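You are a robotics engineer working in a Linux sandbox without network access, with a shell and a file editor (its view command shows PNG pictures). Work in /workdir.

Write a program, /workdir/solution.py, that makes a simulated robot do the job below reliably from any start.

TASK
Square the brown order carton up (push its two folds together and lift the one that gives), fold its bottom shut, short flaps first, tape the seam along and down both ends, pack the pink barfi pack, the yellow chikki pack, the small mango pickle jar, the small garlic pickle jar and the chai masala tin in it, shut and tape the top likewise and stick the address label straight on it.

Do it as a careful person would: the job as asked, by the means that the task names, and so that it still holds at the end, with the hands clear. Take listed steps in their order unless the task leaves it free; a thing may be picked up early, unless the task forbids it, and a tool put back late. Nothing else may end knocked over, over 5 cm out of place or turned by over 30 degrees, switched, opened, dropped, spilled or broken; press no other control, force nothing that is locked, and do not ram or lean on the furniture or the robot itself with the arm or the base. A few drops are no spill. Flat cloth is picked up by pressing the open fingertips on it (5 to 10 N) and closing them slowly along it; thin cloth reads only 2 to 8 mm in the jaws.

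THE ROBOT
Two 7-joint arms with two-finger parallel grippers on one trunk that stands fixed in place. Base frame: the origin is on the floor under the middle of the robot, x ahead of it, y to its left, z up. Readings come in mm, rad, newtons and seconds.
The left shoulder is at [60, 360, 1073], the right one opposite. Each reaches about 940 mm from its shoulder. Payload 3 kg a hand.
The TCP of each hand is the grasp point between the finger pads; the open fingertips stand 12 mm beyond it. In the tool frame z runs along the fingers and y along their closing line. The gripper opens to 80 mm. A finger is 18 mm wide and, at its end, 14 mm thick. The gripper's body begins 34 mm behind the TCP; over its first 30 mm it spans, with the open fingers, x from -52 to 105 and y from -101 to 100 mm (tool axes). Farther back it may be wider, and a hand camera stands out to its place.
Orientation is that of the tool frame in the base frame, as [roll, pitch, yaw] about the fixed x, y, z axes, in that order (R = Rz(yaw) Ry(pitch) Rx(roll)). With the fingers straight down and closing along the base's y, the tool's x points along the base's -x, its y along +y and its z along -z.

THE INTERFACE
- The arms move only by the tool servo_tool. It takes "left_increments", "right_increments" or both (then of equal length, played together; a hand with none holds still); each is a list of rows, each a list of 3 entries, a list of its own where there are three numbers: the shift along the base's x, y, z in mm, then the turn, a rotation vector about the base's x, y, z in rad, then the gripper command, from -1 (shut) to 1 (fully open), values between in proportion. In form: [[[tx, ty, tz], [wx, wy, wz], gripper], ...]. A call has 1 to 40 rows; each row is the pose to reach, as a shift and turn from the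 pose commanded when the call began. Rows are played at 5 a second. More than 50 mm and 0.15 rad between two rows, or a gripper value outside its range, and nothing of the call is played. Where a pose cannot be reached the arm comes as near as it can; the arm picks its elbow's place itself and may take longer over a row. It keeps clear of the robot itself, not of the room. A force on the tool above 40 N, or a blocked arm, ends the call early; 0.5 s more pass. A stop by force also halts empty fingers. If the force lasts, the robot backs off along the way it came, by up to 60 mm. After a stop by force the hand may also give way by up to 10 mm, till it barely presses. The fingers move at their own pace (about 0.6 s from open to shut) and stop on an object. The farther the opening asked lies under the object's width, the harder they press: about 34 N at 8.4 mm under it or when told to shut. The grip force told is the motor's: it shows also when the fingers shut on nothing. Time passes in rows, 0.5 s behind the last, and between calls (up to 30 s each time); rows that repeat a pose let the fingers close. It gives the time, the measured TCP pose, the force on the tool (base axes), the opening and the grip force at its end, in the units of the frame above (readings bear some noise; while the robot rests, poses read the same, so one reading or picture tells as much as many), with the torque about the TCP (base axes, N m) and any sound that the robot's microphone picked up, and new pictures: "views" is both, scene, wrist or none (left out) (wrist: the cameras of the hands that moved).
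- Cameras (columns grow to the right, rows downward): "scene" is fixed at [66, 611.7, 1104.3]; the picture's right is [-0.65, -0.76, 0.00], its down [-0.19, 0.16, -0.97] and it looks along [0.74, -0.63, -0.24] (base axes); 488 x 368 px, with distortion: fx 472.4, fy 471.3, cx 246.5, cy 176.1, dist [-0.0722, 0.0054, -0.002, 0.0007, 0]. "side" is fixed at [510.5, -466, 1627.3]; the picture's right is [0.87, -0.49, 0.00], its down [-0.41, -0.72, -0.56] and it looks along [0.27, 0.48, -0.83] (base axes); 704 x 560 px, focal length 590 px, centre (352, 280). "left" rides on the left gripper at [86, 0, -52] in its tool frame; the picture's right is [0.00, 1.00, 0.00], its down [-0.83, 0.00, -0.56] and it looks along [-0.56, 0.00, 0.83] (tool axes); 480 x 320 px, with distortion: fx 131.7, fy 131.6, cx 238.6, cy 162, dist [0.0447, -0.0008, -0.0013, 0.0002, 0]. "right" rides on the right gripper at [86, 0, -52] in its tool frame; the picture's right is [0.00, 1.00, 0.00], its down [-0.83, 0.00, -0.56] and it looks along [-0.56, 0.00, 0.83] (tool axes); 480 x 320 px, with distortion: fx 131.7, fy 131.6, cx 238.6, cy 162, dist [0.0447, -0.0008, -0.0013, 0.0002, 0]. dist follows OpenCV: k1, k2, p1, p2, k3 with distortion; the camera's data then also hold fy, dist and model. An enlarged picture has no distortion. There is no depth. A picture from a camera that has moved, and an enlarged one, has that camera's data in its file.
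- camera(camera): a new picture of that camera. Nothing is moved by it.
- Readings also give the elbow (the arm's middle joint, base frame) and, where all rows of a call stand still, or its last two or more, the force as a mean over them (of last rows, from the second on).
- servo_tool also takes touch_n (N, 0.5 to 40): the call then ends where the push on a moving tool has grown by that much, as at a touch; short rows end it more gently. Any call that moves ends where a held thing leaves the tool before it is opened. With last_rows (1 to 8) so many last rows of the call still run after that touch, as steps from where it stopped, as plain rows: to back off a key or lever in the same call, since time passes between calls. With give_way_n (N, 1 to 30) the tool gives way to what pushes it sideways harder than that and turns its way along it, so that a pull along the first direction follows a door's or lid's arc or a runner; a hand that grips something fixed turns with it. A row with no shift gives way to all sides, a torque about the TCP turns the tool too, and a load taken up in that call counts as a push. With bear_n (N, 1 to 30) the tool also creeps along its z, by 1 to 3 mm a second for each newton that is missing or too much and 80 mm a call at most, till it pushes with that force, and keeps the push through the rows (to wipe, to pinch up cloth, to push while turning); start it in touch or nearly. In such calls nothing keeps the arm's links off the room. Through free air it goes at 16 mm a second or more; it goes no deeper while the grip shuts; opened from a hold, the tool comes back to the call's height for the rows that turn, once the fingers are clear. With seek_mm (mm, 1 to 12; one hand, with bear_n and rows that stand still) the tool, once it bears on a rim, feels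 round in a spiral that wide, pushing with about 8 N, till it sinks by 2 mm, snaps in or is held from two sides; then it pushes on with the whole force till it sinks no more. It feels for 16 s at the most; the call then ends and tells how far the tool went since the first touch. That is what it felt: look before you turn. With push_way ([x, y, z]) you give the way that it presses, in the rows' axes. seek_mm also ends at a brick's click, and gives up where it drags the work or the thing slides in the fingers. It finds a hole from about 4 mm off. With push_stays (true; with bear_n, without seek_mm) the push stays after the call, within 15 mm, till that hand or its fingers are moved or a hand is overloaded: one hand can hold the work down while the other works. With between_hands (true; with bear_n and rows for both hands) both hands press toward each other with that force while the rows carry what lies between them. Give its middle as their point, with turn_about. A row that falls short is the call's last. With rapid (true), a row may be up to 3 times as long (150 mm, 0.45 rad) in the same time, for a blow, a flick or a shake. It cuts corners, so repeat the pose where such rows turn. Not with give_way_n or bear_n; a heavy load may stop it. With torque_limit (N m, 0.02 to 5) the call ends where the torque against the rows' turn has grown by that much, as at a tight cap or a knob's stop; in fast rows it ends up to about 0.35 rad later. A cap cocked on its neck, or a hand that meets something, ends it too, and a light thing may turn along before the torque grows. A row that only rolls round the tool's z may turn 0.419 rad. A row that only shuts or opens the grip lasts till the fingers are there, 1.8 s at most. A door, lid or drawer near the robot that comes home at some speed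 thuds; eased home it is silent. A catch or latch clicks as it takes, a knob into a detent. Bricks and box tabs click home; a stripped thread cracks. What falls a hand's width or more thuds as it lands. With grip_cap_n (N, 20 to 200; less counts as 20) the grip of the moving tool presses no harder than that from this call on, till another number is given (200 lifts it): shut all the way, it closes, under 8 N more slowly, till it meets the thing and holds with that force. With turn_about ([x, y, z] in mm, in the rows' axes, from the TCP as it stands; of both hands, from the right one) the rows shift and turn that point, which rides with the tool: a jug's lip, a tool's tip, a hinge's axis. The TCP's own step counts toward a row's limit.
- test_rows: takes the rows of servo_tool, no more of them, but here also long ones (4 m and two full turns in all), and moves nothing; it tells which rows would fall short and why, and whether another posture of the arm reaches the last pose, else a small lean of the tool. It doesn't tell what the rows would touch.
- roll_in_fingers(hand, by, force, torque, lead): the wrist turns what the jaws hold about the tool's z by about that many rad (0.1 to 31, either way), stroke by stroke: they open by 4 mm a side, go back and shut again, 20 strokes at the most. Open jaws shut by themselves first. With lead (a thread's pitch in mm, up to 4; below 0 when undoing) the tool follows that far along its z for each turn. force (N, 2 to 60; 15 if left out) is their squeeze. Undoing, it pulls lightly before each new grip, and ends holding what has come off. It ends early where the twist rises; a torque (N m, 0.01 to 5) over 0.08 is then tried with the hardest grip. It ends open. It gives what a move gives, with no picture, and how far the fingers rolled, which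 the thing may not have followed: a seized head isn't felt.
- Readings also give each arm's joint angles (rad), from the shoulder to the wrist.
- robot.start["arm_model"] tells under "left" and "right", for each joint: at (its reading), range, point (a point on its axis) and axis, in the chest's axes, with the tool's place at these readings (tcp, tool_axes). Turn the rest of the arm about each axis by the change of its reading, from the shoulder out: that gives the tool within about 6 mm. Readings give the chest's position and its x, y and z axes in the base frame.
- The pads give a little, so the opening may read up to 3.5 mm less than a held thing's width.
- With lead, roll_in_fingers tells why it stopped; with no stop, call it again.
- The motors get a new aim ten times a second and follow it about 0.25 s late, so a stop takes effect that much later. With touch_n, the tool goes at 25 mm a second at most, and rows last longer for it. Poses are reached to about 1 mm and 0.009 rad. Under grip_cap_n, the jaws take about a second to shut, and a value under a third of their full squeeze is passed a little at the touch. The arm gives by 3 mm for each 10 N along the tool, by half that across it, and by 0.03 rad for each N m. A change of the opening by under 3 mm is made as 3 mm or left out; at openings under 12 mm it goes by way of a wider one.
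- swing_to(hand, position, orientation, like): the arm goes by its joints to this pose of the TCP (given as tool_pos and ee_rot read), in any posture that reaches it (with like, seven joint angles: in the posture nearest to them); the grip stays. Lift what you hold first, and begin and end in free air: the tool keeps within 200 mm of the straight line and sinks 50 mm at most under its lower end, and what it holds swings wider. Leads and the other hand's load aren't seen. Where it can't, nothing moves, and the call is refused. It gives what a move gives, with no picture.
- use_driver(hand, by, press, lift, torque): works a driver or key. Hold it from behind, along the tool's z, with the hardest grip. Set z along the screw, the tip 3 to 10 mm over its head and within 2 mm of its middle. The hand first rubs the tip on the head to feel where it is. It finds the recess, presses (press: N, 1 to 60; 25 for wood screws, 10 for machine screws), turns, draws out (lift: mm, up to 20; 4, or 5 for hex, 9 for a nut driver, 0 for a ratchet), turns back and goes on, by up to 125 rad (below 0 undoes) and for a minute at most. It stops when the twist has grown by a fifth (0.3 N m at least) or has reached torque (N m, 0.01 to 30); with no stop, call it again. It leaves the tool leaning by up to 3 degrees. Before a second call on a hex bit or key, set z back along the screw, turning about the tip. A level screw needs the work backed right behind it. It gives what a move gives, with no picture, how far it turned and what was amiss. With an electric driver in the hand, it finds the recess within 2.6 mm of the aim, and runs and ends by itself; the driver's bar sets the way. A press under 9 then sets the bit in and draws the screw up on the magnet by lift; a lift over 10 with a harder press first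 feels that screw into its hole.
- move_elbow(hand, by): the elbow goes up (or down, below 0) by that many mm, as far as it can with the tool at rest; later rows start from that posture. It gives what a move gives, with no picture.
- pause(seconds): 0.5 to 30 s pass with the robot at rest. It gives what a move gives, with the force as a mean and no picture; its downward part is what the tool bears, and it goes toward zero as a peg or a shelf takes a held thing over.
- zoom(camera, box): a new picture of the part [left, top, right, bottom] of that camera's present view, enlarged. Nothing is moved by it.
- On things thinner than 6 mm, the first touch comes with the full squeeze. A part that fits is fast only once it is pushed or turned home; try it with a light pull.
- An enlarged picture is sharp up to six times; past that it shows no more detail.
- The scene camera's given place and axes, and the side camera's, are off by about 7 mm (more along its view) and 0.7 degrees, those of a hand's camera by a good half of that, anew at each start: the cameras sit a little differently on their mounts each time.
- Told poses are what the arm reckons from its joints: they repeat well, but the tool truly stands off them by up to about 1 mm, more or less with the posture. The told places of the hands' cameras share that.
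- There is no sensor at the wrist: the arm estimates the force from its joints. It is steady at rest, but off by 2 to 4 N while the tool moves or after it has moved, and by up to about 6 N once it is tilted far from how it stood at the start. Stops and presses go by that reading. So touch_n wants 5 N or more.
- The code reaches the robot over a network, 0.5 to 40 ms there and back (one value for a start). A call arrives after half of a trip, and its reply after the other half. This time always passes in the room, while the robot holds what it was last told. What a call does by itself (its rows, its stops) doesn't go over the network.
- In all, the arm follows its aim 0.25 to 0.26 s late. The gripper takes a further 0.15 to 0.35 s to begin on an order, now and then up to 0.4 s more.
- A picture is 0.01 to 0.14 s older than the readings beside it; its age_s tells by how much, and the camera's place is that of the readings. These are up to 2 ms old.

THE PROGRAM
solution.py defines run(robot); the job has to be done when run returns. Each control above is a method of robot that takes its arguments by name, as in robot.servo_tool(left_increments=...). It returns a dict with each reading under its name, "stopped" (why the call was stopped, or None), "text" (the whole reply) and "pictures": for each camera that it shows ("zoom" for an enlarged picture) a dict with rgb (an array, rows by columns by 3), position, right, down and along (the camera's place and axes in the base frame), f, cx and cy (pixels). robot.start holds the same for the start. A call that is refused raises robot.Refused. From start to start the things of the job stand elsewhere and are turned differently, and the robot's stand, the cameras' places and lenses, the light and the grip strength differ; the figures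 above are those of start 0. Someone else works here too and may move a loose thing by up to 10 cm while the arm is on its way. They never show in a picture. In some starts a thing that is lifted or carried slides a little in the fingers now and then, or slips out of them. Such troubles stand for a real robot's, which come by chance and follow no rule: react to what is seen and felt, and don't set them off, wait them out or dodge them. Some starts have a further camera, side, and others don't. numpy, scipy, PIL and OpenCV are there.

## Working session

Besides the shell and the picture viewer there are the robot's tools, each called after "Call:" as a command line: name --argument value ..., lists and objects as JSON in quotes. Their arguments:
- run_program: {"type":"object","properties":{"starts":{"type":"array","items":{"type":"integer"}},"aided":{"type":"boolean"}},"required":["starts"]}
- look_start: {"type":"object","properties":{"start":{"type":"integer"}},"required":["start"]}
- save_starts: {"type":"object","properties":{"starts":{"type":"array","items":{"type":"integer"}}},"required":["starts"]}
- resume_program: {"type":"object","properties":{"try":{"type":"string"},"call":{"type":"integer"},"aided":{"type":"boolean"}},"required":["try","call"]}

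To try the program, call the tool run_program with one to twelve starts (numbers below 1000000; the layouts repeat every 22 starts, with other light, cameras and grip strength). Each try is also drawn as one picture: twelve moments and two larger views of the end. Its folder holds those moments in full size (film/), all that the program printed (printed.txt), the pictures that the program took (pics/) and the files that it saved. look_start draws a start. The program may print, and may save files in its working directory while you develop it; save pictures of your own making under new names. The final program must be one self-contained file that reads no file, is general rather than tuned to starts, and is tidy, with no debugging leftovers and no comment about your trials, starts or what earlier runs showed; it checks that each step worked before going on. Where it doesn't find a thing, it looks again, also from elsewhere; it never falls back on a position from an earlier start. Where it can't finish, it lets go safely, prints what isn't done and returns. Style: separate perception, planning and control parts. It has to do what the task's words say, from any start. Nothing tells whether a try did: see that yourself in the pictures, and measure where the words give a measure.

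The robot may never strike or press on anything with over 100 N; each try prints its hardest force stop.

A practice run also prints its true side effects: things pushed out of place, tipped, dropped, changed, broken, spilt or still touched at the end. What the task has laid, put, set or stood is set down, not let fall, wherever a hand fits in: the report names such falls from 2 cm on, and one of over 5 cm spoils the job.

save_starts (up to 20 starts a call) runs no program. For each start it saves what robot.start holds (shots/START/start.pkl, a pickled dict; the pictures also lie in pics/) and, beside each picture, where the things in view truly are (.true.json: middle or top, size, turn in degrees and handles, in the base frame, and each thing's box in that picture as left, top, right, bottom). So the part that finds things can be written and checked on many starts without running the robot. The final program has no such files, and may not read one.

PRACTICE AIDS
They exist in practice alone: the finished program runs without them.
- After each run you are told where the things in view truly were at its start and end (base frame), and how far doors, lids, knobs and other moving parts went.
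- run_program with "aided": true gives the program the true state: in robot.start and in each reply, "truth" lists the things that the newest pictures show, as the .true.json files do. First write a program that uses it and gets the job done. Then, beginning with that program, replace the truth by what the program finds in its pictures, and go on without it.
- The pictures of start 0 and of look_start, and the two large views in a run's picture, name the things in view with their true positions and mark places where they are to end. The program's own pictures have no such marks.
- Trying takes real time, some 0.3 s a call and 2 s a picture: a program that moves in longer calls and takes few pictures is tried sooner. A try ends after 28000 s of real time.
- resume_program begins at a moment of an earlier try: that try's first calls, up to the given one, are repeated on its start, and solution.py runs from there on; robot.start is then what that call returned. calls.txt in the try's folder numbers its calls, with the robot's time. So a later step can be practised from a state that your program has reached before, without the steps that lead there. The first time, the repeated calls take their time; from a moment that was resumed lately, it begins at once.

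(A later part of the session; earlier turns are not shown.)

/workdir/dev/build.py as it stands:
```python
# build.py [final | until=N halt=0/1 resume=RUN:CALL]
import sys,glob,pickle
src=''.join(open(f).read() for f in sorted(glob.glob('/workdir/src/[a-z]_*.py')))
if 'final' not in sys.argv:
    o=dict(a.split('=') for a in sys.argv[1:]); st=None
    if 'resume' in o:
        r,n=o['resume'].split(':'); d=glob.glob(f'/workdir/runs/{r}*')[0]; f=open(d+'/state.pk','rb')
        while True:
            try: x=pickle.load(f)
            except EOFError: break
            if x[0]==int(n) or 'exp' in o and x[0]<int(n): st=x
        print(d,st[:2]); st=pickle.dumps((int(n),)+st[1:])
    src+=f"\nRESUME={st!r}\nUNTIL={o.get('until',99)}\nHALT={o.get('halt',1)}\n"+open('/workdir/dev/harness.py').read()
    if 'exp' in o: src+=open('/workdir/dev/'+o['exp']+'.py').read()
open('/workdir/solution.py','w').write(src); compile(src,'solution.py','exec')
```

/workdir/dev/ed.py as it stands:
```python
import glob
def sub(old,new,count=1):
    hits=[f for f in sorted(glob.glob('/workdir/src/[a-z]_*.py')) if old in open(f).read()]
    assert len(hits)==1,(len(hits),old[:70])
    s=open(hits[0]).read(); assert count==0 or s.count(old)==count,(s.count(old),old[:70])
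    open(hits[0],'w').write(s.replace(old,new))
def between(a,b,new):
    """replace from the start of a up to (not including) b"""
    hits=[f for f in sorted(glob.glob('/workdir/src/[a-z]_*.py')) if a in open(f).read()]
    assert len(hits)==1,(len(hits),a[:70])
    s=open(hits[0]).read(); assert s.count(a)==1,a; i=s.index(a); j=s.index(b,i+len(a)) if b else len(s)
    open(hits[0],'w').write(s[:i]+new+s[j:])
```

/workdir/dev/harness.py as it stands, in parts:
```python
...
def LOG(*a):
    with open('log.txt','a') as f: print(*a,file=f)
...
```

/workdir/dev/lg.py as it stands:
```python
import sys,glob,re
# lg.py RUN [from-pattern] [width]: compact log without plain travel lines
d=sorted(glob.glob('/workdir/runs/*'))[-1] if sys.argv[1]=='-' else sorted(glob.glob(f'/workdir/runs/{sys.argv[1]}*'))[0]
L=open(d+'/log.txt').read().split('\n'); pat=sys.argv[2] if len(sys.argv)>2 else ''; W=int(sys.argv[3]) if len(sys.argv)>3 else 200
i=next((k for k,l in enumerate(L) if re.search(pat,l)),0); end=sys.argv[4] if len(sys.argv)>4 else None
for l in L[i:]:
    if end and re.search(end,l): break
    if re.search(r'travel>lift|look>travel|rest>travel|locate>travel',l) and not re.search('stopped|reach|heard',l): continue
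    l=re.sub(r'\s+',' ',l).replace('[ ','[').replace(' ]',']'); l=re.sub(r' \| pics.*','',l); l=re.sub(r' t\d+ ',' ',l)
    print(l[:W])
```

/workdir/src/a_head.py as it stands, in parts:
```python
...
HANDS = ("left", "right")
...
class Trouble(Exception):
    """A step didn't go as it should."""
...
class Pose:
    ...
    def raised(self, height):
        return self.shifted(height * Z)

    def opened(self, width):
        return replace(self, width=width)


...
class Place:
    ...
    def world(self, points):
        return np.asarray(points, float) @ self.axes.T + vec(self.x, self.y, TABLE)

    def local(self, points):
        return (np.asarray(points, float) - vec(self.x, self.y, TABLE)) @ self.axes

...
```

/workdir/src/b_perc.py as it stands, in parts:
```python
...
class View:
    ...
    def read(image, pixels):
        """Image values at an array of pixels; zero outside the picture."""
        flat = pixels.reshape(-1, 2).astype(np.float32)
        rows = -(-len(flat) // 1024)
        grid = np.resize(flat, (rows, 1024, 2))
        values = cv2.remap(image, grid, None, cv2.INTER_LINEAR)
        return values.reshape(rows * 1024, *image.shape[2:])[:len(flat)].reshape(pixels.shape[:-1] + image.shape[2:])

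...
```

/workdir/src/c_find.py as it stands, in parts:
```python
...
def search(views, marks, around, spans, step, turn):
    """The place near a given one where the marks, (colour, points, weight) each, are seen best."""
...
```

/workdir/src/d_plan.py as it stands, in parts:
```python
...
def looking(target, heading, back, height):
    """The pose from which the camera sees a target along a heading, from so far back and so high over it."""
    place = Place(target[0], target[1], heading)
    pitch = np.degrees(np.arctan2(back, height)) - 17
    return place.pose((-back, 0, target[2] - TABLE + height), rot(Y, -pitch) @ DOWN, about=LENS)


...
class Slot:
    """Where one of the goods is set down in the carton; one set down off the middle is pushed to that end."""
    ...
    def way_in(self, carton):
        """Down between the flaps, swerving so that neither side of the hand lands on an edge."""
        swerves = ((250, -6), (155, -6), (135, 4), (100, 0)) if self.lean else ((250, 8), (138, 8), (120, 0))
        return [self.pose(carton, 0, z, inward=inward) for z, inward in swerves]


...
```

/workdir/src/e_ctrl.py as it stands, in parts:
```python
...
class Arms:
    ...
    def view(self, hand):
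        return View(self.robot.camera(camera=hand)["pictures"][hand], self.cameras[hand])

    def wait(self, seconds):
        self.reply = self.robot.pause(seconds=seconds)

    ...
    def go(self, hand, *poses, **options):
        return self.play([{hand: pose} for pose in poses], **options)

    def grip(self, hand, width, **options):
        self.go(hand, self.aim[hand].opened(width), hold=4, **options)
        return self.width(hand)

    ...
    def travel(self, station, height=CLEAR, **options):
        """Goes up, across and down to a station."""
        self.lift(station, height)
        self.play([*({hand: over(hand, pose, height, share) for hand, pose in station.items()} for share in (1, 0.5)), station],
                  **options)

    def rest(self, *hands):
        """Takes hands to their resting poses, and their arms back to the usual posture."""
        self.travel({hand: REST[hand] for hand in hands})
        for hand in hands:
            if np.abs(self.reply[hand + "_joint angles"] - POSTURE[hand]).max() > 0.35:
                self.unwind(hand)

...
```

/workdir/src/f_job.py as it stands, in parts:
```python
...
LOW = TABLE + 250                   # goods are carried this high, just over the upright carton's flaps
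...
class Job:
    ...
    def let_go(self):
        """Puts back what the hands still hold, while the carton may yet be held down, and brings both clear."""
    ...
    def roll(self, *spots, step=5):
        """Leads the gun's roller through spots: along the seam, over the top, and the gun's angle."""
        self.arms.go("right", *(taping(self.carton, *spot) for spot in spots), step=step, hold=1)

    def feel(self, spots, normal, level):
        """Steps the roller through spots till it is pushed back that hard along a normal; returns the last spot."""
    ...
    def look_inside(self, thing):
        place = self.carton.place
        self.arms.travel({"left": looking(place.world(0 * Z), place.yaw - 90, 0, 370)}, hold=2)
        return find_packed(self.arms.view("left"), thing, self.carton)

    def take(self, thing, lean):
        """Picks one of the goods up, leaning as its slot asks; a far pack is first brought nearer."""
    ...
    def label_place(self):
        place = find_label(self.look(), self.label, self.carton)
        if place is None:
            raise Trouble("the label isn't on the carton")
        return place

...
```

```bash
cd /workdir/dev; python3 - <<'E'
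import glob,re
for d in sorted(glob.glob('/workdir/runs/09[05]*')+glob.glob('/workdir/runs/08[6-9]*')):
    try: L=open(d+'/log.txt').read().split('\n')
    except: continue
    o=[];f=[]
    for l in L:
        if 'tape_far_end>feel' in l: f.append(l)
        elif 'tape_far_end>roll' in l and f:
            o.append(f"n{len(f)} r{sum(x.count('rip') - x.count('grip') for x in f)}+{l.count('rip')}{'S' if 'snap' in l else ''} w{re.search(r' w([0-9.]+)',l)[1]}"); f=[]
    if o: print(d[-12:],' | '.join(o))
E
python3 lg.py 095_start31 "== 6 " 170 "== 7 " | grep -B3 -A1 "snap" | cut -c1-170;  python3 lg.py 095_start31 "== 17 " 170 "== 18 " | grep -B3 -A1 "snap"| cut -c1-170; python3 lg.py 095_start31 "== 19 " 170 | cut -c1-170 | head -48
```

```text
/086_start13 n5 r0+2 w22.0 | n5 r1+1 w22.0
/086_start14 n5 r0+2 w22.1 | n5 r1+1 w22.1
/086_start15 n6 r0+2 w22.5 | n7 r0+2 w23.0 | n5 r0+2 w22.3 | n6 r0+2 w22.4
/086_start16 n5 r1+1 w22.1 | n5 r1+1 w22.0
/086_start17 n6 r1+1 w22.1 | n5 r1+1 w22.1
/086_start18 n10 r0+1 w23.9
s/086_start6 n5 r0+2 w22.3 | n10 r0+1 w24.5
s/086_start9 n10 r0+1 w24.0 | n10 r0+1 w24.0 | n10 r0+1 w24.2 | n10 r1+2S w24.0
s/090_start1 n5 r0+2 w21.8 | n5 r1+1 w22.2
/090_start15 n6 r0+2 w22.5 | n6 r1+1 w22.5
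/090_start18 n10 r0+1 w24.0 | n10 r1+1 w23.9
/090_start19 n5 r0+2 w22.1 | n6 r1+1 w22.5
s/090_start6 n6 r0+2 w22.6 | n5 r1+1 w22.3
/095_start27 n5 r0+2 w22.1 | n6 r1+1 w22.1
/095_start28 n5 r0+2 w22.0 | n5 r1+1 w22.0
/095_start29 n6 r0+2 w22.3 | n5 r1+1 w22.3
/095_start30 n5 r0+0 w22.3 | n10 r1+0 w24.5 | n7 r0+2 w23.0
/095_start31 n7 r0+1 w23.1 | n7 r1+1 w23.1
/095_start32 n6 r0+2 w22.3 | n6 r1+1 w22.3
#171 cut_tape>roll r[429.4 29.2 988.1] F[-2.7 2.3 -5.2] w22.5 M[0.25, 0.45, -0.3] 
#172 cut_tape>roll r[449.2 21.5 1007.3] F[-2. 2.3 -6.3] w22.7 M[0.72, 0.37, -0.26] 
#173 cut_tape>roll r[463. 16.7 1017.8] F[-0.7 0.2 -4.9] w22.7 M[0.35, 0.39, -0.28] 
#174 cut_tape>roll r[467.6 15.3 1021.] F[-3.2 1.9 -4.7] w22.7 M[0.27, 0.42, -0.4] heard: snap
#175 tape_near_end>roll r[393.4 41.9 1017.9] F[1.7 0.8 -4.9] w22.7 M[0.37, 0.03, -0.05] 
#456 tape_near_end>feel r[400.2 66.5 902.5] F[-1.3 0.7 -4.7] w21.8 M[0.22, 0.27, 0.11] 
#457 tape_near_end>feel r[401.3 66.4 902.] F[-2.7 0.9 -5.2] w21.8 M[0.34, 0.36, -0.14] heard: rip
#458 tape_near_end>roll r[401.8 65.7 865.2] F[-4.4 3. -3.4] w22.1 M[0.26, 0.34, 0.0] heard: rip
#459 cut_tape>roll r[433.6 51.3 918.4] F[-2.4 2.2 -5.1] w22.7 M[0.46, 0.43, -0.37] heard: snap, rip, snap, rip
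#460 cut_tape>roll r[452.7 42.8 937.4] F[-2.1 0.9 -5.6] w22.7 M[0.64, 0.42, -0.13] 
#461 tape_near_end>roll r[400. 66.8 935.4] F[1.6 0.4 -6.4] w22.9 M[0.6, -0.19, -0.01] 
#462 tape>release_seam l[803.2 173.7 941.1] F[1. -1.4 0.2] w79.8 
#463 release_seam>lift l[803.2 173.4 940.9] F[1.2 -1.3 0.3] w79.8 
#464 g>tape r[501.1 21.3 1096.9] F[0.3 0.2 -6.3] w22.3 M[0.5, 0.03, -0.22] heard: snap
#465 tape>put_back r[650.5 -399.5 1100.] F[0.3 1. -5.] w21.8 M[-0.25, 0.48, -0.07] 
== 19 stick the label on #478 t1148
 plan_labelling -> (668.5,-57.5,-24.3) 0.0s
#481 rest>unwind l[519.9 299.3 1079.5] F[-0.1 -0.8 -0.3] w79.8 r[765.2 -363. 972.4] F[0.5 -0.2 -0.3] w51.9 
 find_thing address label -> (919.9,-219.8,4.7) |
#489 approach>travel r[840.3 -226.5 846.9] F[1.2 0.3 1.2] w27.9 
 find_thing address label -> (920.1,-220.5,4.8) |
#491 stick_label>take_label r[873.6 -224.2 820.1] F[0. 1.3 0.7] w27.9 
#492 stick_label>take_label r[873.4 -224. 839.1] F[0.6 0.2 -0.5] w12.0 
#493 take_label>grip r[872.9 -224.1 839.3] F[-1.4 -0.9 -0.4] w0.4 g26.1 
#494 stick_label>take_label r[853.3 -224.9 903.1] F[1. 0.7 1.] w0.4 
#496 lay_label>travel r[643.5 -93.2 986.1] F[0.7 1.4 2.2] w0.4 
#497 stick_label>lay_label r[613.9 -79.8 876.5] F[4.1 -0.3 6.8] w0.4 
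#498 lay_label>grip r[614. -79.8 876.6] F[0.8 1.1 1.9] w12.4 g0.1 
#499 stick_label>lay_label r[575.8 -62.1 873.7] F[0.2 0.3 0.6] w12.4 
#500 stick_label>lay_label r[567.4 -58.3 957.6] F[-0.7 0.9 0.1] w12.4 
 find_carton -> (666.0,-56.9,-24.7) skew88.8 [100.4 101.4 89.9 103.] |
 find_thing address label -> (646.6,-95.5,-24.5) |
 find_label address label -> (646.6,-95.5,-24.5) |
== 20 smooth the label #504 t1199
 find_carton -> (666.1,-57.1,-24.8) skew88.8 [101.7 100.5 89.9 103.] |
 find_thing address label -> (646.7,-95.5,-24.6) |
 find_label address label -> (646.7,-95.5,-24.6) |
#511 smooth_label>travel r[651.1 -87.7 874.5] F[0.6 0.5 0.3] w0.0 
#512 g>smooth_label r[650.9 -87.3 868.5] F[0.7 0. -0.3] w0.0 
#513 g>smooth_label r[643.6 -103.5 869.3] F[0. -0.6 -0.6] w0.0 
#514 g>smooth_label r[636.2 -120. 857.7] F[0.1 -0.3 0.5] w10.3 stopped in row 9 (right hand): the force on the tool passed its limit at 40 N (the readings are from after 
!! stopped in row 9 (right hand): the force on the tool passed its limit at 40 N (the readings are from after the stop); the commanded pose is now the measured one
#515 let_go>wait l[520.1 300.9 1079.9] F[-1. 0.1 -0.3] w79.8 r[636.3 -120.2 857.7] F[1.6 -0.4 1.] w0.0 
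#516 let_go>grip r[636.3 -120.2 857.7] F[1.5 0.3 -0.1] w10.1 g0.0 
#517 _run_code>let_go r[636.4 -120.2 872.2] F[0.8 -0.2 -0.7] w10.1 
#518 let_go>lift l[520.1 300.9 1079.9] F[-1.1 -0.9 0.1] w79.8 
#520 let_go>lift r[636.2 -120. 1059.8] F[-0.2 0.2 0.] w10.1 
#522 rest>unwind l[520.2 299.7 1079.9] F[0.5 -1.8 0.5] w79.8 r[520.4 -380.3 1079.8] F[-0.4 0.7 0.7] w10.1 
#523 look_afresh>travel l[634.8 69.3 1055.1] F[0.3 -1.5 1.6] w79.8 r[686. -185.7 1055.7] F[0.8 1. 0.4] w10.1 
 find_carton -> (667.1,-57.7,-24.2) skew89.0 [101.7 103.4 92.9 103.] |
 find_carton -> (667.1,-57.7,-24.2) skew89.0 [101.9 103.5 92.9 103.] |
 find_carton_among -> (667.1,-57.7,-24.2) skew89.0 [101.7 103.4 92.9 103.] |
== 20 smooth the label #525 t1233
 find_carton -> (667.6,-57.9,-24.2) skew89.0 [101.7 101.4 91.9 103.] |
 find_thing address label -> (648.6,-96.6,-23.9) |
 find_label address label -> (648.6,-96.6,-23.9) |
#532 smooth_label>travel r[652.1 -87.8 874.8] F[0.2 0.9 0.4] w0.0 
#533 g>smooth_label r[651.9 -88.2 868.7] F[0.2 0. 0.1] w0.0 
#534 g>smooth_label r[644.8 -104.2 869.3] F[0.3 1.1 -0.3] w0.0 
#535 g>smooth_label r[637.6 -121.2 869.] F[1. 0.2 0.2] w0.0 
#536 g>smooth_label r[659.1 -71.5 869.] F[1.1 0.5 -1.7] w0.0 
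#537 g>smooth_label r[651.9 -88.2 868.9] F[0. 0.1 -0.3] w26.0 
#538 g>smooth_label r[644.5 -105.1 868.5] F[1.2 -0.5 -1.1] w26.0 
```

```bash
cd /workdir/dev; python3 - <<'E'
import glob,cv2,numpy as np
rows=[]
for k in range(2):
    r=[]
    for s in (27,28,29,30,31,32):
        fs=sorted(glob.glob(f'/workdir/runs/095_start{s}/pics/*zoom*.png'))
        im=cv2.imread(fs[k]) if len(fs)>k else np.zeros((300,300,3),np.uint8)
        r.append(cv2.resize(im,(300,300),interpolation=cv2.INTER_AREA))
    rows.append(np.hstack(r))
cv2.imwrite('/tmp/a.png',np.vstack(rows))
E
```

```text
(no output)
```

View /tmp/a.png

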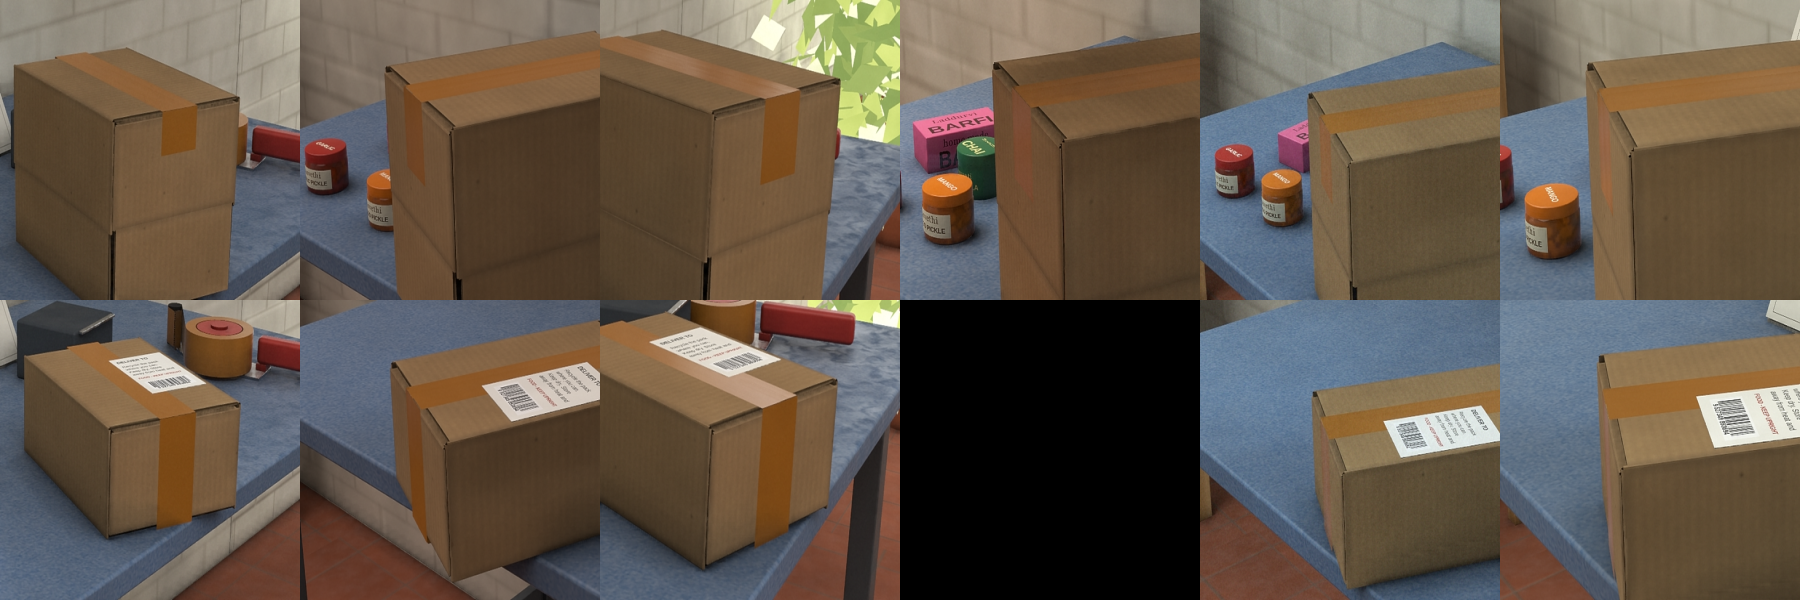

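```bash
cd /workdir/dev; python3 - <<'E'
import glob,cv2,numpy as np
a=cv2.imread(sorted(glob.glob('/workdir/runs/095_start31/pics/*zoom*.png'))[-1]); b=cv2.imread(sorted(glob.glob('/workdir/runs/095_start27/pics/*zoom*.png'))[-1])
f=sorted(glob.glob('/workdir/runs/095_start31/film/*'))[-1]; c=cv2.imread(f); print(a.shape,c.shape)
c=cv2.resize(c,(int(c.shape[1]*a.shape[0]/c.shape[0]),a.shape[0]))
cv2.imwrite('/tmp/a.png',np.hstack([a,b,c]))
E
python3 lg.py 095_start31 "== 17 " 170 "== 18 " | sed -n '12,50p' | cut -c1-150
```

```text
(372, 488, 3) (400, 640, 3)
#426 take_gun>grip r[724.2 -395.5 766.8] F[0.2 -0.4 0.1] w26.9 g0.0 
#427 tape>take_gun r[741.8 -394. 766.7] F[-0.3 0.5 1.3] w26.9 
#428 seize>grip r[741.3 -393.9 767.2] F[-1.5 -0.2 1.8] w22.1 g26.0 M[0.34, 0.22, -0.11] 
#429 take_gun>lift r[741.7 -394.3 1016.5] F[1.7 0.1 -4.3] w21.8 M[0.05, 0.59, -0.22] 
#430 tape>tape_far_end r[786. -272.7 1072.5] F[-0.4 0.3 -3.4] w21.8 M[0.19, 0.01, -0.28] 
#431 tape>tape_far_end r[881.7 -150.7 952.1] F[0.9 0.7 -5.1] w21.8 M[0.19, -0.11, -0.18] 
#432 tape_far_end>feel r[878.1 -148.5 952.1] F[1.3 0.3 -4.8] w21.8 M[0.22, -0.16, -0.14] 
#433 tape_far_end>feel r[874.6 -147.7 952.5] F[1. 1. -4.4] w21.8 M[0.22, -0.26, -0.07] 
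#434 tape_far_end>feel r[872.7 -146.5 952.] F[2.1 -0.3 -5.3] w21.8 M[0.18, -0.44, 0.13] 
#435 tape_far_end>feel r[870.8 -146.1 952.] F[5. -0.9 -4.9] w22.1 M[0.14, -0.65, 0.05] 
#436 tape_far_end>feel r[868.2 -145.5 952.7] F[5.3 -1.5 -5.2] w22.1 M[0.06, -0.9, 0.13] heard: rip
#437 tape_far_end>feel r[865.8 -144.7 952.9] F[5.1 -2.6 -4.7] w22.3 M[0.01, -0.81, -0.03] 
#438 tape_far_end>feel r[863.1 -143.3 953.] F[6.6 -2.4 -5.] w22.7 M[0.06, -1.09, 0.01] 
#439 tape_far_end>roll r[861.5 -142.1 984.4] F[4.2 -1.5 -4.8] w23.1 M[-0.1, -0.66, -0.26] heard: rip
#440 tape_far_end>roll r[818. -121.6 1032.1] F[1.6 1. -5.] w21.8 M[0.2, -0.03, -0.21] 
#441 tape_seam>feel r[817.5 -121.5 1029.5] F[0.6 1.1 -5.1] w21.8 M[0.32, -0.14, -0.18] 
#442 tape_seam>feel r[817.8 -121.2 1024.8] F[0.1 0.4 -4.8] w21.8 M[0.3, -0.19, -0.14] 
#443 tape_seam>feel r[817.6 -121.7 1024.4] F[1.5 0.5 -0.2] w21.8 M[0.3, 0.0, -0.02] 
#444 tape_seam>feel r[817.4 -121.6 1024.2] F[1.4 0.2 2.1] w21.8 M[0.31, -0.01, -0.07] heard: rip
#445 tape_seam>feel r[817.8 -122. 1024.] F[1.7 0.2 3.6] w21.8 M[0.32, 0.06, -0.2] 
#446 tape_seam>roll r[744.3 -88.8 1023.9] F[2.3 -0.4 4.2] w21.8 M[0.45, 0.34, -0.05] heard: rip, rip
#447 tape_seam>release_seam l[675.7 158.2 938.7] F[0.2 -2.2 0.3] w79.8 
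#448 release_seam>lift l[675.8 158.2 938.8] F[0.3 -2.3 0.4] w79.8 
#449 tape_seam>roll r[581.1 -14.6 1020.9] F[1.7 -0.4 5.3] w22.3 M[0.25, -0.57, -0.04] heard: rip, rip, rip
#450 tape>tape_seam l[721. -8.5 896.] F[0. 0.5 -0.4] w79.8 
#451 tape_seam>hold_down l[721. -9. 864.2] F[-0.2 -1.4 1.7] w79.8 
#452 hold_down>bear l[720.8 -8.9 859.4] F[-8.8 1.1 24.] w80.0 
#453 tape_seam>roll r[513.7 15.7 1018.] F[1.9 0.1 3.2] w22.3 M[0.02, -0.59, -0.24] heard: rip, rip
#454 tape_near_end>roll r[395.4 69. 902.5] F[1.3 0.6 -4.5] w21.8 M[0.21, -0.15, -0.06] 
#455 tape_near_end>feel r[397.1 67.8 901.8] F[1.2 0.1 -4.1] w21.8 M[0.19, -0.04, -0.14] 
#456 tape_near_end>feel r[400.2 66.5 902.5] F[-1.3 0.7 -4.7] w21.8 M[0.22, 0.27, 0.11] 
#457 tape_near_end>feel r[401.3 66.4 902.] F[-2.7 0.9 -5.2] w21.8 M[0.34, 0.36, -0.14] heard: rip
#458 tape_near_end>roll r[401.8 65.7 865.2] F[-4.4 3. -3.4] w22.1 M[0.26, 0.34, 0.0] heard: rip
#459 cut_tape>roll r[433.6 51.3 918.4] F[-2.4 2.2 -5.1] w22.7 M[0.46, 0.43, -0.37] heard: snap, rip, snap, rip
#460 cut_tape>roll r[452.7 42.8 937.4] F[-2.1 0.9 -5.6] w22.7 M[0.64, 0.42, -0.13] 
#461 tape_near_end>roll r[400. 66.8 935.4] F[1.6 0.4 -6.4] w22.9 M[0.6, -0.19, -0.01] 
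#462 tape>release_seam l[803.2 173.7 941.1] F[1. -1.4 0.2] w79.8 
#463 release_seam>lift l[803.2 173.4 940.9] F[1.2 -1.3 0.3] w79.8 
#464 g>tape r[501.1 21.3 1096.9] F[0.3 0.2 -6.3] w22.3 M[0.5, 0.03, -0.22] heard: snap
```

View /tmp/a.png

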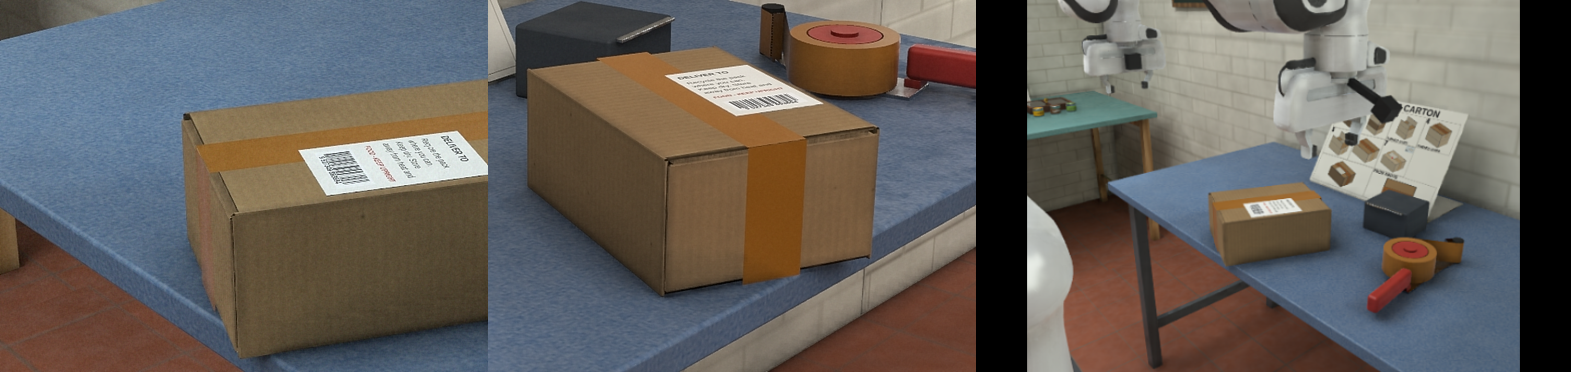

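```bash
cd /workdir/dev; python3 - <<'E'
from ed import *
between('''        x = self.feel([(x, low, 70) for x in range(141''','''        self.roll((x + 3, -4, 70)''','''        arms.heard = ""
        felt = self.feel([(x, low, 70) for x in (146, *range(141, 112, -3))], X, 5.8)[0]
        for x in (felt - 2, felt - 5, felt - 8):
            self.roll((x, low, 70), (x, -10, 70))
            if "rip" in arms.heard:
                break
            self.roll((146, -10, 70), (146, low, 70), step=10)
        else:
            raise Trouble("the tape didn't take on the far end")
''')
between('''            arms.go("right", spot.raised(10), spot.raised(10), spot''','''        if abs(self.label_place().yaw''','''            arms.go("right", spot.raised(10), step=7, hold=2)
            arms.go("right", spot.raised(-4), step=4, hold=2, touch_n=25)
            arms.go("right", spot.raised(10), step=7)
''')
E
grep -n "== 1[0-5]" ../runs/095_start30/log.txt | head -5; grep -n "== 1[0-5]" ../runs/095_start27/log.txt
cat > x10.py <<'E'
def experiment(j):
    a=j.arms; c=j.carton; a.rest(*HANDS)
    for (thing,slot),(x,y) in zip(j.packing,((-20,95),(60,102),(0,100),(-40,110),(100,98))):
        try:
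            j.take(thing,slot.lean)
            p=slot.way_in(c)[0]; q=lambda yy:replace(p,point=c.place.world((x,yy,250)))
            a.travel({'left':q(y+60)},LOW,step=30)
            try: a.go('left',q(y+40),q(y+40).opened(80),q(y+20),q(y),q(y-20),step=30,hold=2)
            except Trouble as t: LOG('!!',t)
            j.held.clear(); a.wait(3)
            a.travel({'left':looking(c.place.world((0,150,0)),-110,170,330)},hold=2); v=a.view('left')
            LOG(thing.name,[(n[:12],t.get('centre'),t.get('tilt')) for n,t in v.T.items() if 'carton' not in n and 'label' not in n])
        except Trouble as t: LOG('!!',t); j.let_go()
E
python3 build.py resume=095_start27:$(grep "== 10" ../runs/095_start27/log.txt | sed 's/.*#\([0-9]*\).*/\1/') exp=x10
```

```text
325:== 10 pack the goods #317 t742
359:== 11 pack the goods #350 t801
390:== 12 pack the goods #380 t861
420:== 13 pack the goods #409 t921
461:== 13 pack the goods #444 t982
214:== 10 pack the goods #213 t534
244:== 11 pack the goods #242 t588
274:== 12 pack the goods #271 t646
305:== 13 pack the goods #301 t709
344:== 14 pack the goods #337 t778
369:== 15 fold the top's short flaps #361 t825
/workdir/runs/095_start27 (213, 10)
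```

Call:
resume_program --try "095_start27" --call 213 --aided true

```text
start 27: the program ran to its end; ended at 695 s after 75 calls; force stops 0; side effects: order chai was dropped, not set down; order mango was dropped, not set down; order barfi was dropped, not set down; pink barfi pack was let fall 19 cm into its place; small mango pickle jar was let fall 21 cm into its place; chai masala tin was let fall 20 cm into its place; picture: runs/096_start27/film.png
truly, at the start (base frame, mm): brown order carton middle [722.0, 62.0, 742.0], turned -87.0 degrees; pink barfi pack middle [788.0, 357.0, 758.0], turned 7.0 degrees; brown order carton inside top [678.0, 60.0, 828.0], turned -87.0 degrees; yellow chikki pack middle [899.0, 223.0, 755.0], turned -20.0 degrees; small mango pickle jar middle [659.0, 239.0, 761.0], turned -73.0 degrees; small garlic pickle jar middle [633.0, 341.0, 761.0], turned -88.0 degrees; chai masala tin middle [750.0, 252.0, 761.0], turned -93.0 degrees; address label middle [911.0, -274.0, 815.0], turned -82.0 degrees; brown order carton back bottom flap middle [637.0, -113.0, 752.0], turned to 0.0 degrees (shut 90.0, open 0.0); brown order carton right bottom flap middle [642.0, -147.0, 745.0], turned to -0.0 degrees (shut 90.0, open 0.0); brown order carton left bottom flap middle [630.0, 92.0, 749.0], turned to 0.0 degrees (shut 90.0, open 0.0); brown order carton back wall middle [730.0, -108.0, 752.0], turned to 178.0 degrees (shut 90.0, open 0.0); brown order carton front bottom flap middle [628.0, 57.0, 742.0], turned to 0.0 degrees (shut 90.0, open 0.0); brown order carton left wall middle [720.0, 97.0, 749.0], turned to 2.0 degrees (shut 90.0, open 0.0); brown order carton back top flap middle [824.0, -103.0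, 752.0], turned to 0.0 degrees (shut 90.0, open 0.0); brown order carton left top flap middle [810.0, 101.0, 749.0], turned to 0.0 degrees (shut 90.0, open 0.0)
truly, at the end (base frame, mm): brown order carton middle [623.0, -141.0, 792.0], turned 156.0 degrees; pink barfi pack middle [750.0, 96.0, 782.0], turned -114.0 degrees; brown order carton inside top [659.0, -62.0, 748.0], turned 156.0 degrees; yellow chikki pack middle [899.0, 223.0, 755.0], turned -20.0 degrees; small mango pickle jar middle [785.0, 44.0, 761.0], turned 170.0 degrees; small garlic pickle jar middle [633.0, 341.0, 761.0], turned -88.0 degrees; chai masala tin middle [693.0, 64.0, 761.0], turned -26.0 degrees; address label middle [911.0, -274.0, 815.0], turned -82.0 degrees; brown order carton front top flap middle [624.0, -141.0, 886.0], turned to 0.1 degrees (shut 90.0, open 0.0); brown order carton right top flap middle [548.0, -12.0, 882.0], turned to 0.3 degrees (shut 90.0, open 0.0); brown order carton back top flap middle [694.0, 17.0, 886.0], turned to 1.2 degrees (shut 90.0, open 0.0); red tape gun middle [732.0, -469.0, 769.0], turned 9.0 degrees; brown order carton left top flap middle [770.0, -111.0, 882.0], turned to 0.0 degrees (shut 90.0, open 0.0); brown order carton right wall middle [548.0, -12.0, 792.0], turned to 89.7 degrees (shut 90.0, open 0.0); brown order carton back wall middle [694.0, 18.0, 792.0], turned to 90.3 degrees (shut 90.0, open 0.0)
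truly, parts that move: brown order carton back bottom flap turns from 90 (shut) to 0 (open) degrees: 0 at the start, 0 to 90.3 on the way, 90.1 at the end; brown order carton right bottom flap turns from 90 (shut) to 0 (open) degrees: -0 at the start, -0 to 116.1 on the way, 89.9 at the end; brown order carton left bottom flap turns from 90 (shut) to 0 (open) degrees: 0 at the start, 0 to 116.3 on the way, 89.9 at the end; brown order carton back wall turns from 90 (shut) to 0 (open) degrees: 178 at the start, 46.7 to 178 on the way, 90.3 at the end; brown order carton front bottom flap turns from 90 (shut) to 0 (open) degrees: 0 at the start, -0.2 to 90.3 on the way, 90.1 at the end; brown order carton left wall turns from 90 (shut) to 0 (open) degrees: 2 at the start, 2 to 133.3 on the way, 89.7 at the end; brown order carton back top flap turns from 90 (shut) to 0 (open) degrees: 0 at the start, -0.3 to 6.1 on the way, 1.2 at the end; brown order carton left top flap turns from 90 (shut) to 0 (open) degrees: 0 at the start, 0 to 0 on the way, 0 at the end
```

```bash
cd /workdir/dev; grep -v "^#\|^  " ../runs/096*/log.txt | cut -c1-330; ls ../runs/096*/pics | tail -40 | grep png | tr '\n' ' '; python3 mont.py 096 3 640 -9:
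```

```text
chai masala tin [('pink barfi p', [788.0, 357.0, 758.0], 0), ('yellow chikk', [899.0, 223.0, 755.0], 0), ('small mango ', [659.0, 239.0, 761.0], 0), ('small garlic', [633.0, 341.0, 761.0], 0), ('chai masala ', [692.0, 64.0, 761.0], 0)]
mango pickle jar [('pink barfi p', [788.0, 357.0, 758.0], 0), ('yellow chikk', [899.0, 223.0, 755.0], 0), ('small mango ', [773.0, 49.0, 761.0], 0), ('small garlic', [633.0, 341.0, 761.0], 0), ('chai masala ', [692.0, 64.0, 761.0], 0)]
barfi pack [('pink barfi p', [750.0, 96.0, 782.0], 28), ('yellow chikk', [899.0, 223.0, 755.0], 0), ('small mango ', [785.0, 44.0, 761.0], 0), ('small garlic', [633.0, 341.0, 761.0], 0), ('chai masala ', [693.0, 64.0, 761.0], 0)]
!! there is no room for the hands
!! a pose is out of reach
== end #288 t695
251_right.png 255_left.png 257_left.png 268_left.png 270_left.png 272_left.png 283_left.png 285_left.png 287_left.png 298_left.png 300_left.png 309_left.png 311_left.png /workdir/runs/096_start27 9
```

View /tmp/a.png

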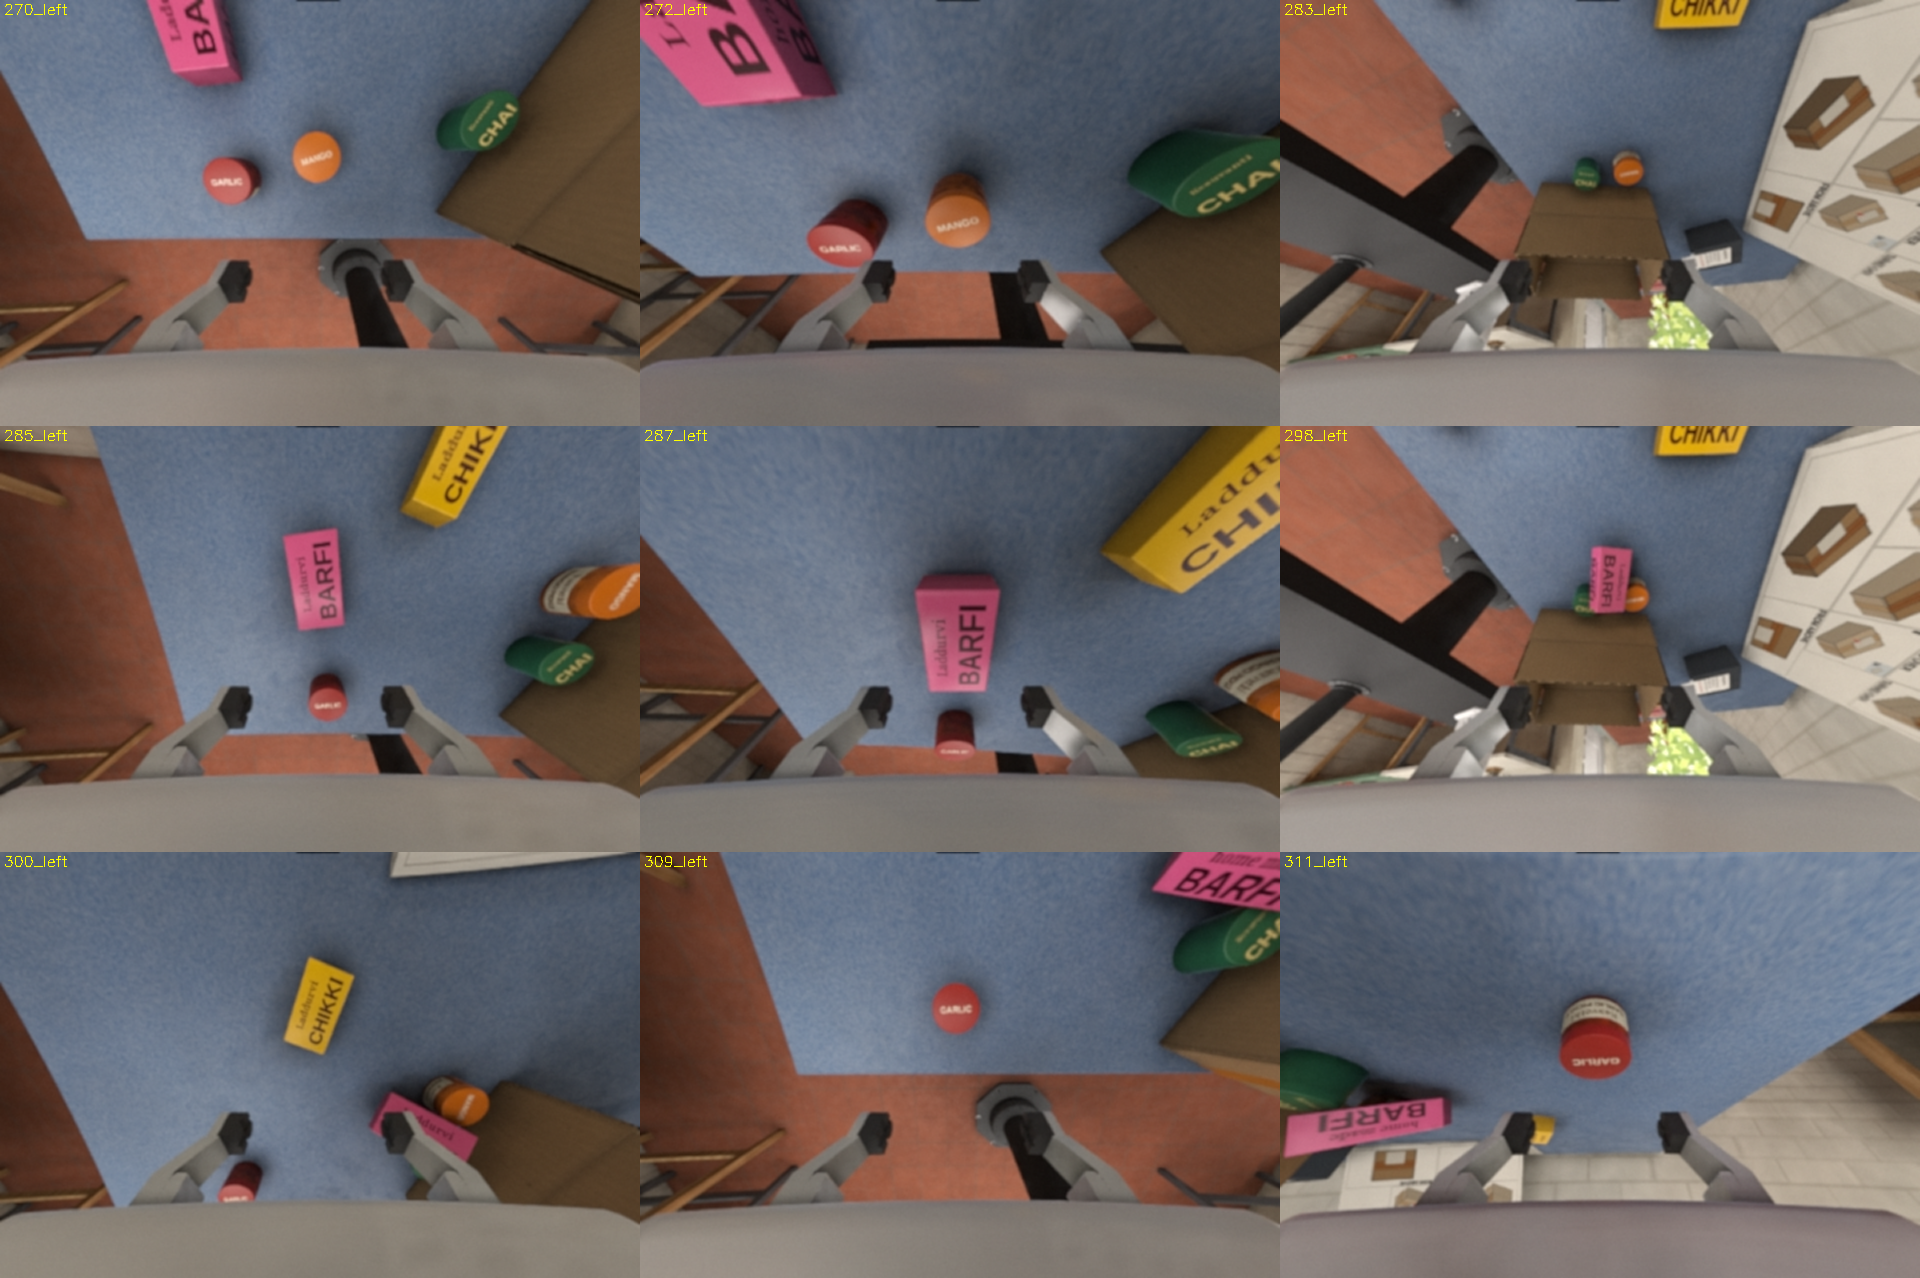

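```bash
cd /workdir/dev; python3 lg.py 096 "#27[5-9] " 200 | cut -c1-220; sed -n 112,186p ../src/a_head.py
```

```text
#275 experiment>travel l[800. 65.2 990.3] F[0.4 1.8 -3.4] w53.5 left hand out of reach, approached as far as the arm can: row 14 (row 14: the arm is stretched; short by 5.0 mm and 0.017 rad)
!! a pose is out of reach
#276 let_go>wait l[800.1 65. 989.9] F[0.5 1.1 -3.5] w53.5 r[520. -379.8 1080.1] F[-1.6 -0.6 0.8] w39.9 
#277 let_go>lift l[759.8 64.9 1060.2] F[0.3 -0.1 -2.6] w53.5 
#278 put_back>set_down l[633.4 340.8 798.9] F[1.3 -0.1 -0.9] w53.5 
#279 set_down>release l[633.3 340.9 776.9] F[1.5 0.8 -0.7] w53.5 
#280 release>grip l[633.4 341. 776.9] F[1.5 0.7 0.5] w75.6 g0.2 
#281 put_back>set_down l[633.1 340.9 846.9] F[2. 0.2 -2.7] w75.6 
#282 let_go>grip l[633.1 340.9 846.8] F[2. 0.2 -2.5] w79.6 g0.1 
#283 experiment>let_go l[627.9 341.4 860.3] F[2.2 1.2 -1.9] w79.6 
#284 let_go>lift l[628.4 341.1 1060.1] F[-1.2 0.4 -1.1] w79.6 
#286 rest>unwind l[520. 300.1 1080.1] F[0.3 -0.7 0.6] w79.6 r[520.1 -380. 1080.1] F[-0.7 -1. 1.] w39.9 
#287 let_go>lift r[520.1 -380. 1080.] F[-0.7 -1.2 0.9] w39.9 
== end #288 t695

        return np.asarray(points, float) @ self.axes.T + vec(self.x, self.y, TABLE)

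    def local(self, points):
        return (np.asarray(points, float) - vec(self.x, self.y, TABLE)) @ self.axes

    def pose(self, point, axes, width=None, about=(0, 0, 0)):
        """The pose that has the point about (in the tool frame) at that point of this frame."""
        return Pose(self.world(point - axes @ vec(*about)), self.axes @ axes, width)

    def shifted(self, x=0.0, y=0.0, yaw=0.0):
        return Place(*self.world((x, y, 0))[:2], self.yaw + yaw)

    def toward(self, other, share):
        return Place(*(self.xy + (other.xy - self.xy) * share), self.yaw + (other.yaw - self.yaw) * share)

    def off(self, other):
        """Distance to another place; a degree counts as 2 mm."""
        return float(np.hypot(np.linalg.norm(self.xy - other.xy), 2 * (self.yaw - other.yaw)))


LYING = np.column_stack([Y, Z, X])
STANDING = np.eye(3)
ON_END = rot(Y, 90)


@dataclass
class Carton:
    """The carton, placed by the middle of its walls. Flap angles run from 0 (open) to 90 (shut)."""
    place: Place
    stance: np.ndarray
    skew: float = 90.0              # angle between the walls; about 2 when flat
    upper: np.ndarray = field(default_factory=lambda: np.zeros(4))
    lower: float = 0.0

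    def panels(self):
        """Walls and flaps as convex parts, about the middle of the walls."""
        along, across = HALF_LONG * X, HALF_WIDE * vec(-cosd(self.skew), sind(self.skew), 0)
        walls, flaps = [], []
        for side, (middle, half) in enumerate(((along, across), (across, -along),
                                               (-along, -across), (-across, along))):
            way = unit(half)
            out = vec(way[1], -way[0], 0)
            length = np.linalg.norm(half)
            hinge = HALF_HIGH - (0 if side in (LEFT, RIGHT) else BOARD)
            walls.append(middle + block((-length, length), (0, BOARD), (-hinge, hinge)) @ [way, out, Z])
            for end, angle in ((1, self.upper[side]), (-1, self.lower)):
                tip = end * Z * cosd(angle) - out * sind(angle)
                face = out * cosd(angle) + end * Z * sind(angle)
                sheet = block((BOARD - length, length - BOARD), (0, BOARD), (0, FLAP))
                flaps.append(middle + end * hinge * Z + sheet @ [way, face, tip])
        return np.array(walls + flaps) @ self.stance.T

    def with_flap(self, side, angle):
        return replace(self, upper=np.where(np.arange(4) == side, angle, self.upper))

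    @property
    def middle(self):
        """Height of the middle of the walls over the table."""
        return -self.panels()[..., 2].min()

    @property
    def rim(self):
        """Height of the upper long flaps' hinges over the table."""
        return self.middle + HALF_HIGH

    @property
    def top(self):
        """Height of the shut upper flaps over the table."""
        return self.rim + BOARD

    def parts(self):
        panels = self.panels()
        return list(self.place.world(panels - panels[..., 2].min() * Z))
```

```bash
cd /workdir/dev; cat > x10.py <<'E'
def experiment(j):
    a=j.arms; c=j.carton; a.rest(*HANDS)
    for (thing,slot),(x,y) in zip(list(j.packing),((-60,96),(60,108),(-20,118),(60,104),(0,80))):
        try:
            j.take(thing,0); del j.packing[0]
            p=Slot(0,1).way_in(c)[0]; q=lambda yy:replace(p,point=c.place.world((x,yy,250)))
            a.travel({'left':q(y)},LOW,step=30,hold=2)
            try: a.grip('left',80)
            except Trouble as t: LOG('!!',t)
            j.held.clear(); a.wait(5)
            a.travel({'left':looking(c.place.world((0,150,0)),-110,120,330)},hold=2); v=a.view('left')
            LOG(thing.name,[(n[:12],c.place.local(t.get('centre')).round(),t.get('tilt')) for n,t in v.T.items() if 'carton' not in n and 'label' not in n])
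        except Trouble as t: LOG('!!',t); j.let_go()
    j.look_inside(thing)
E
python3 build.py resume=095_start27:213 exp=x10
```

```text
/workdir/runs/095_start27 (213, 10)
```

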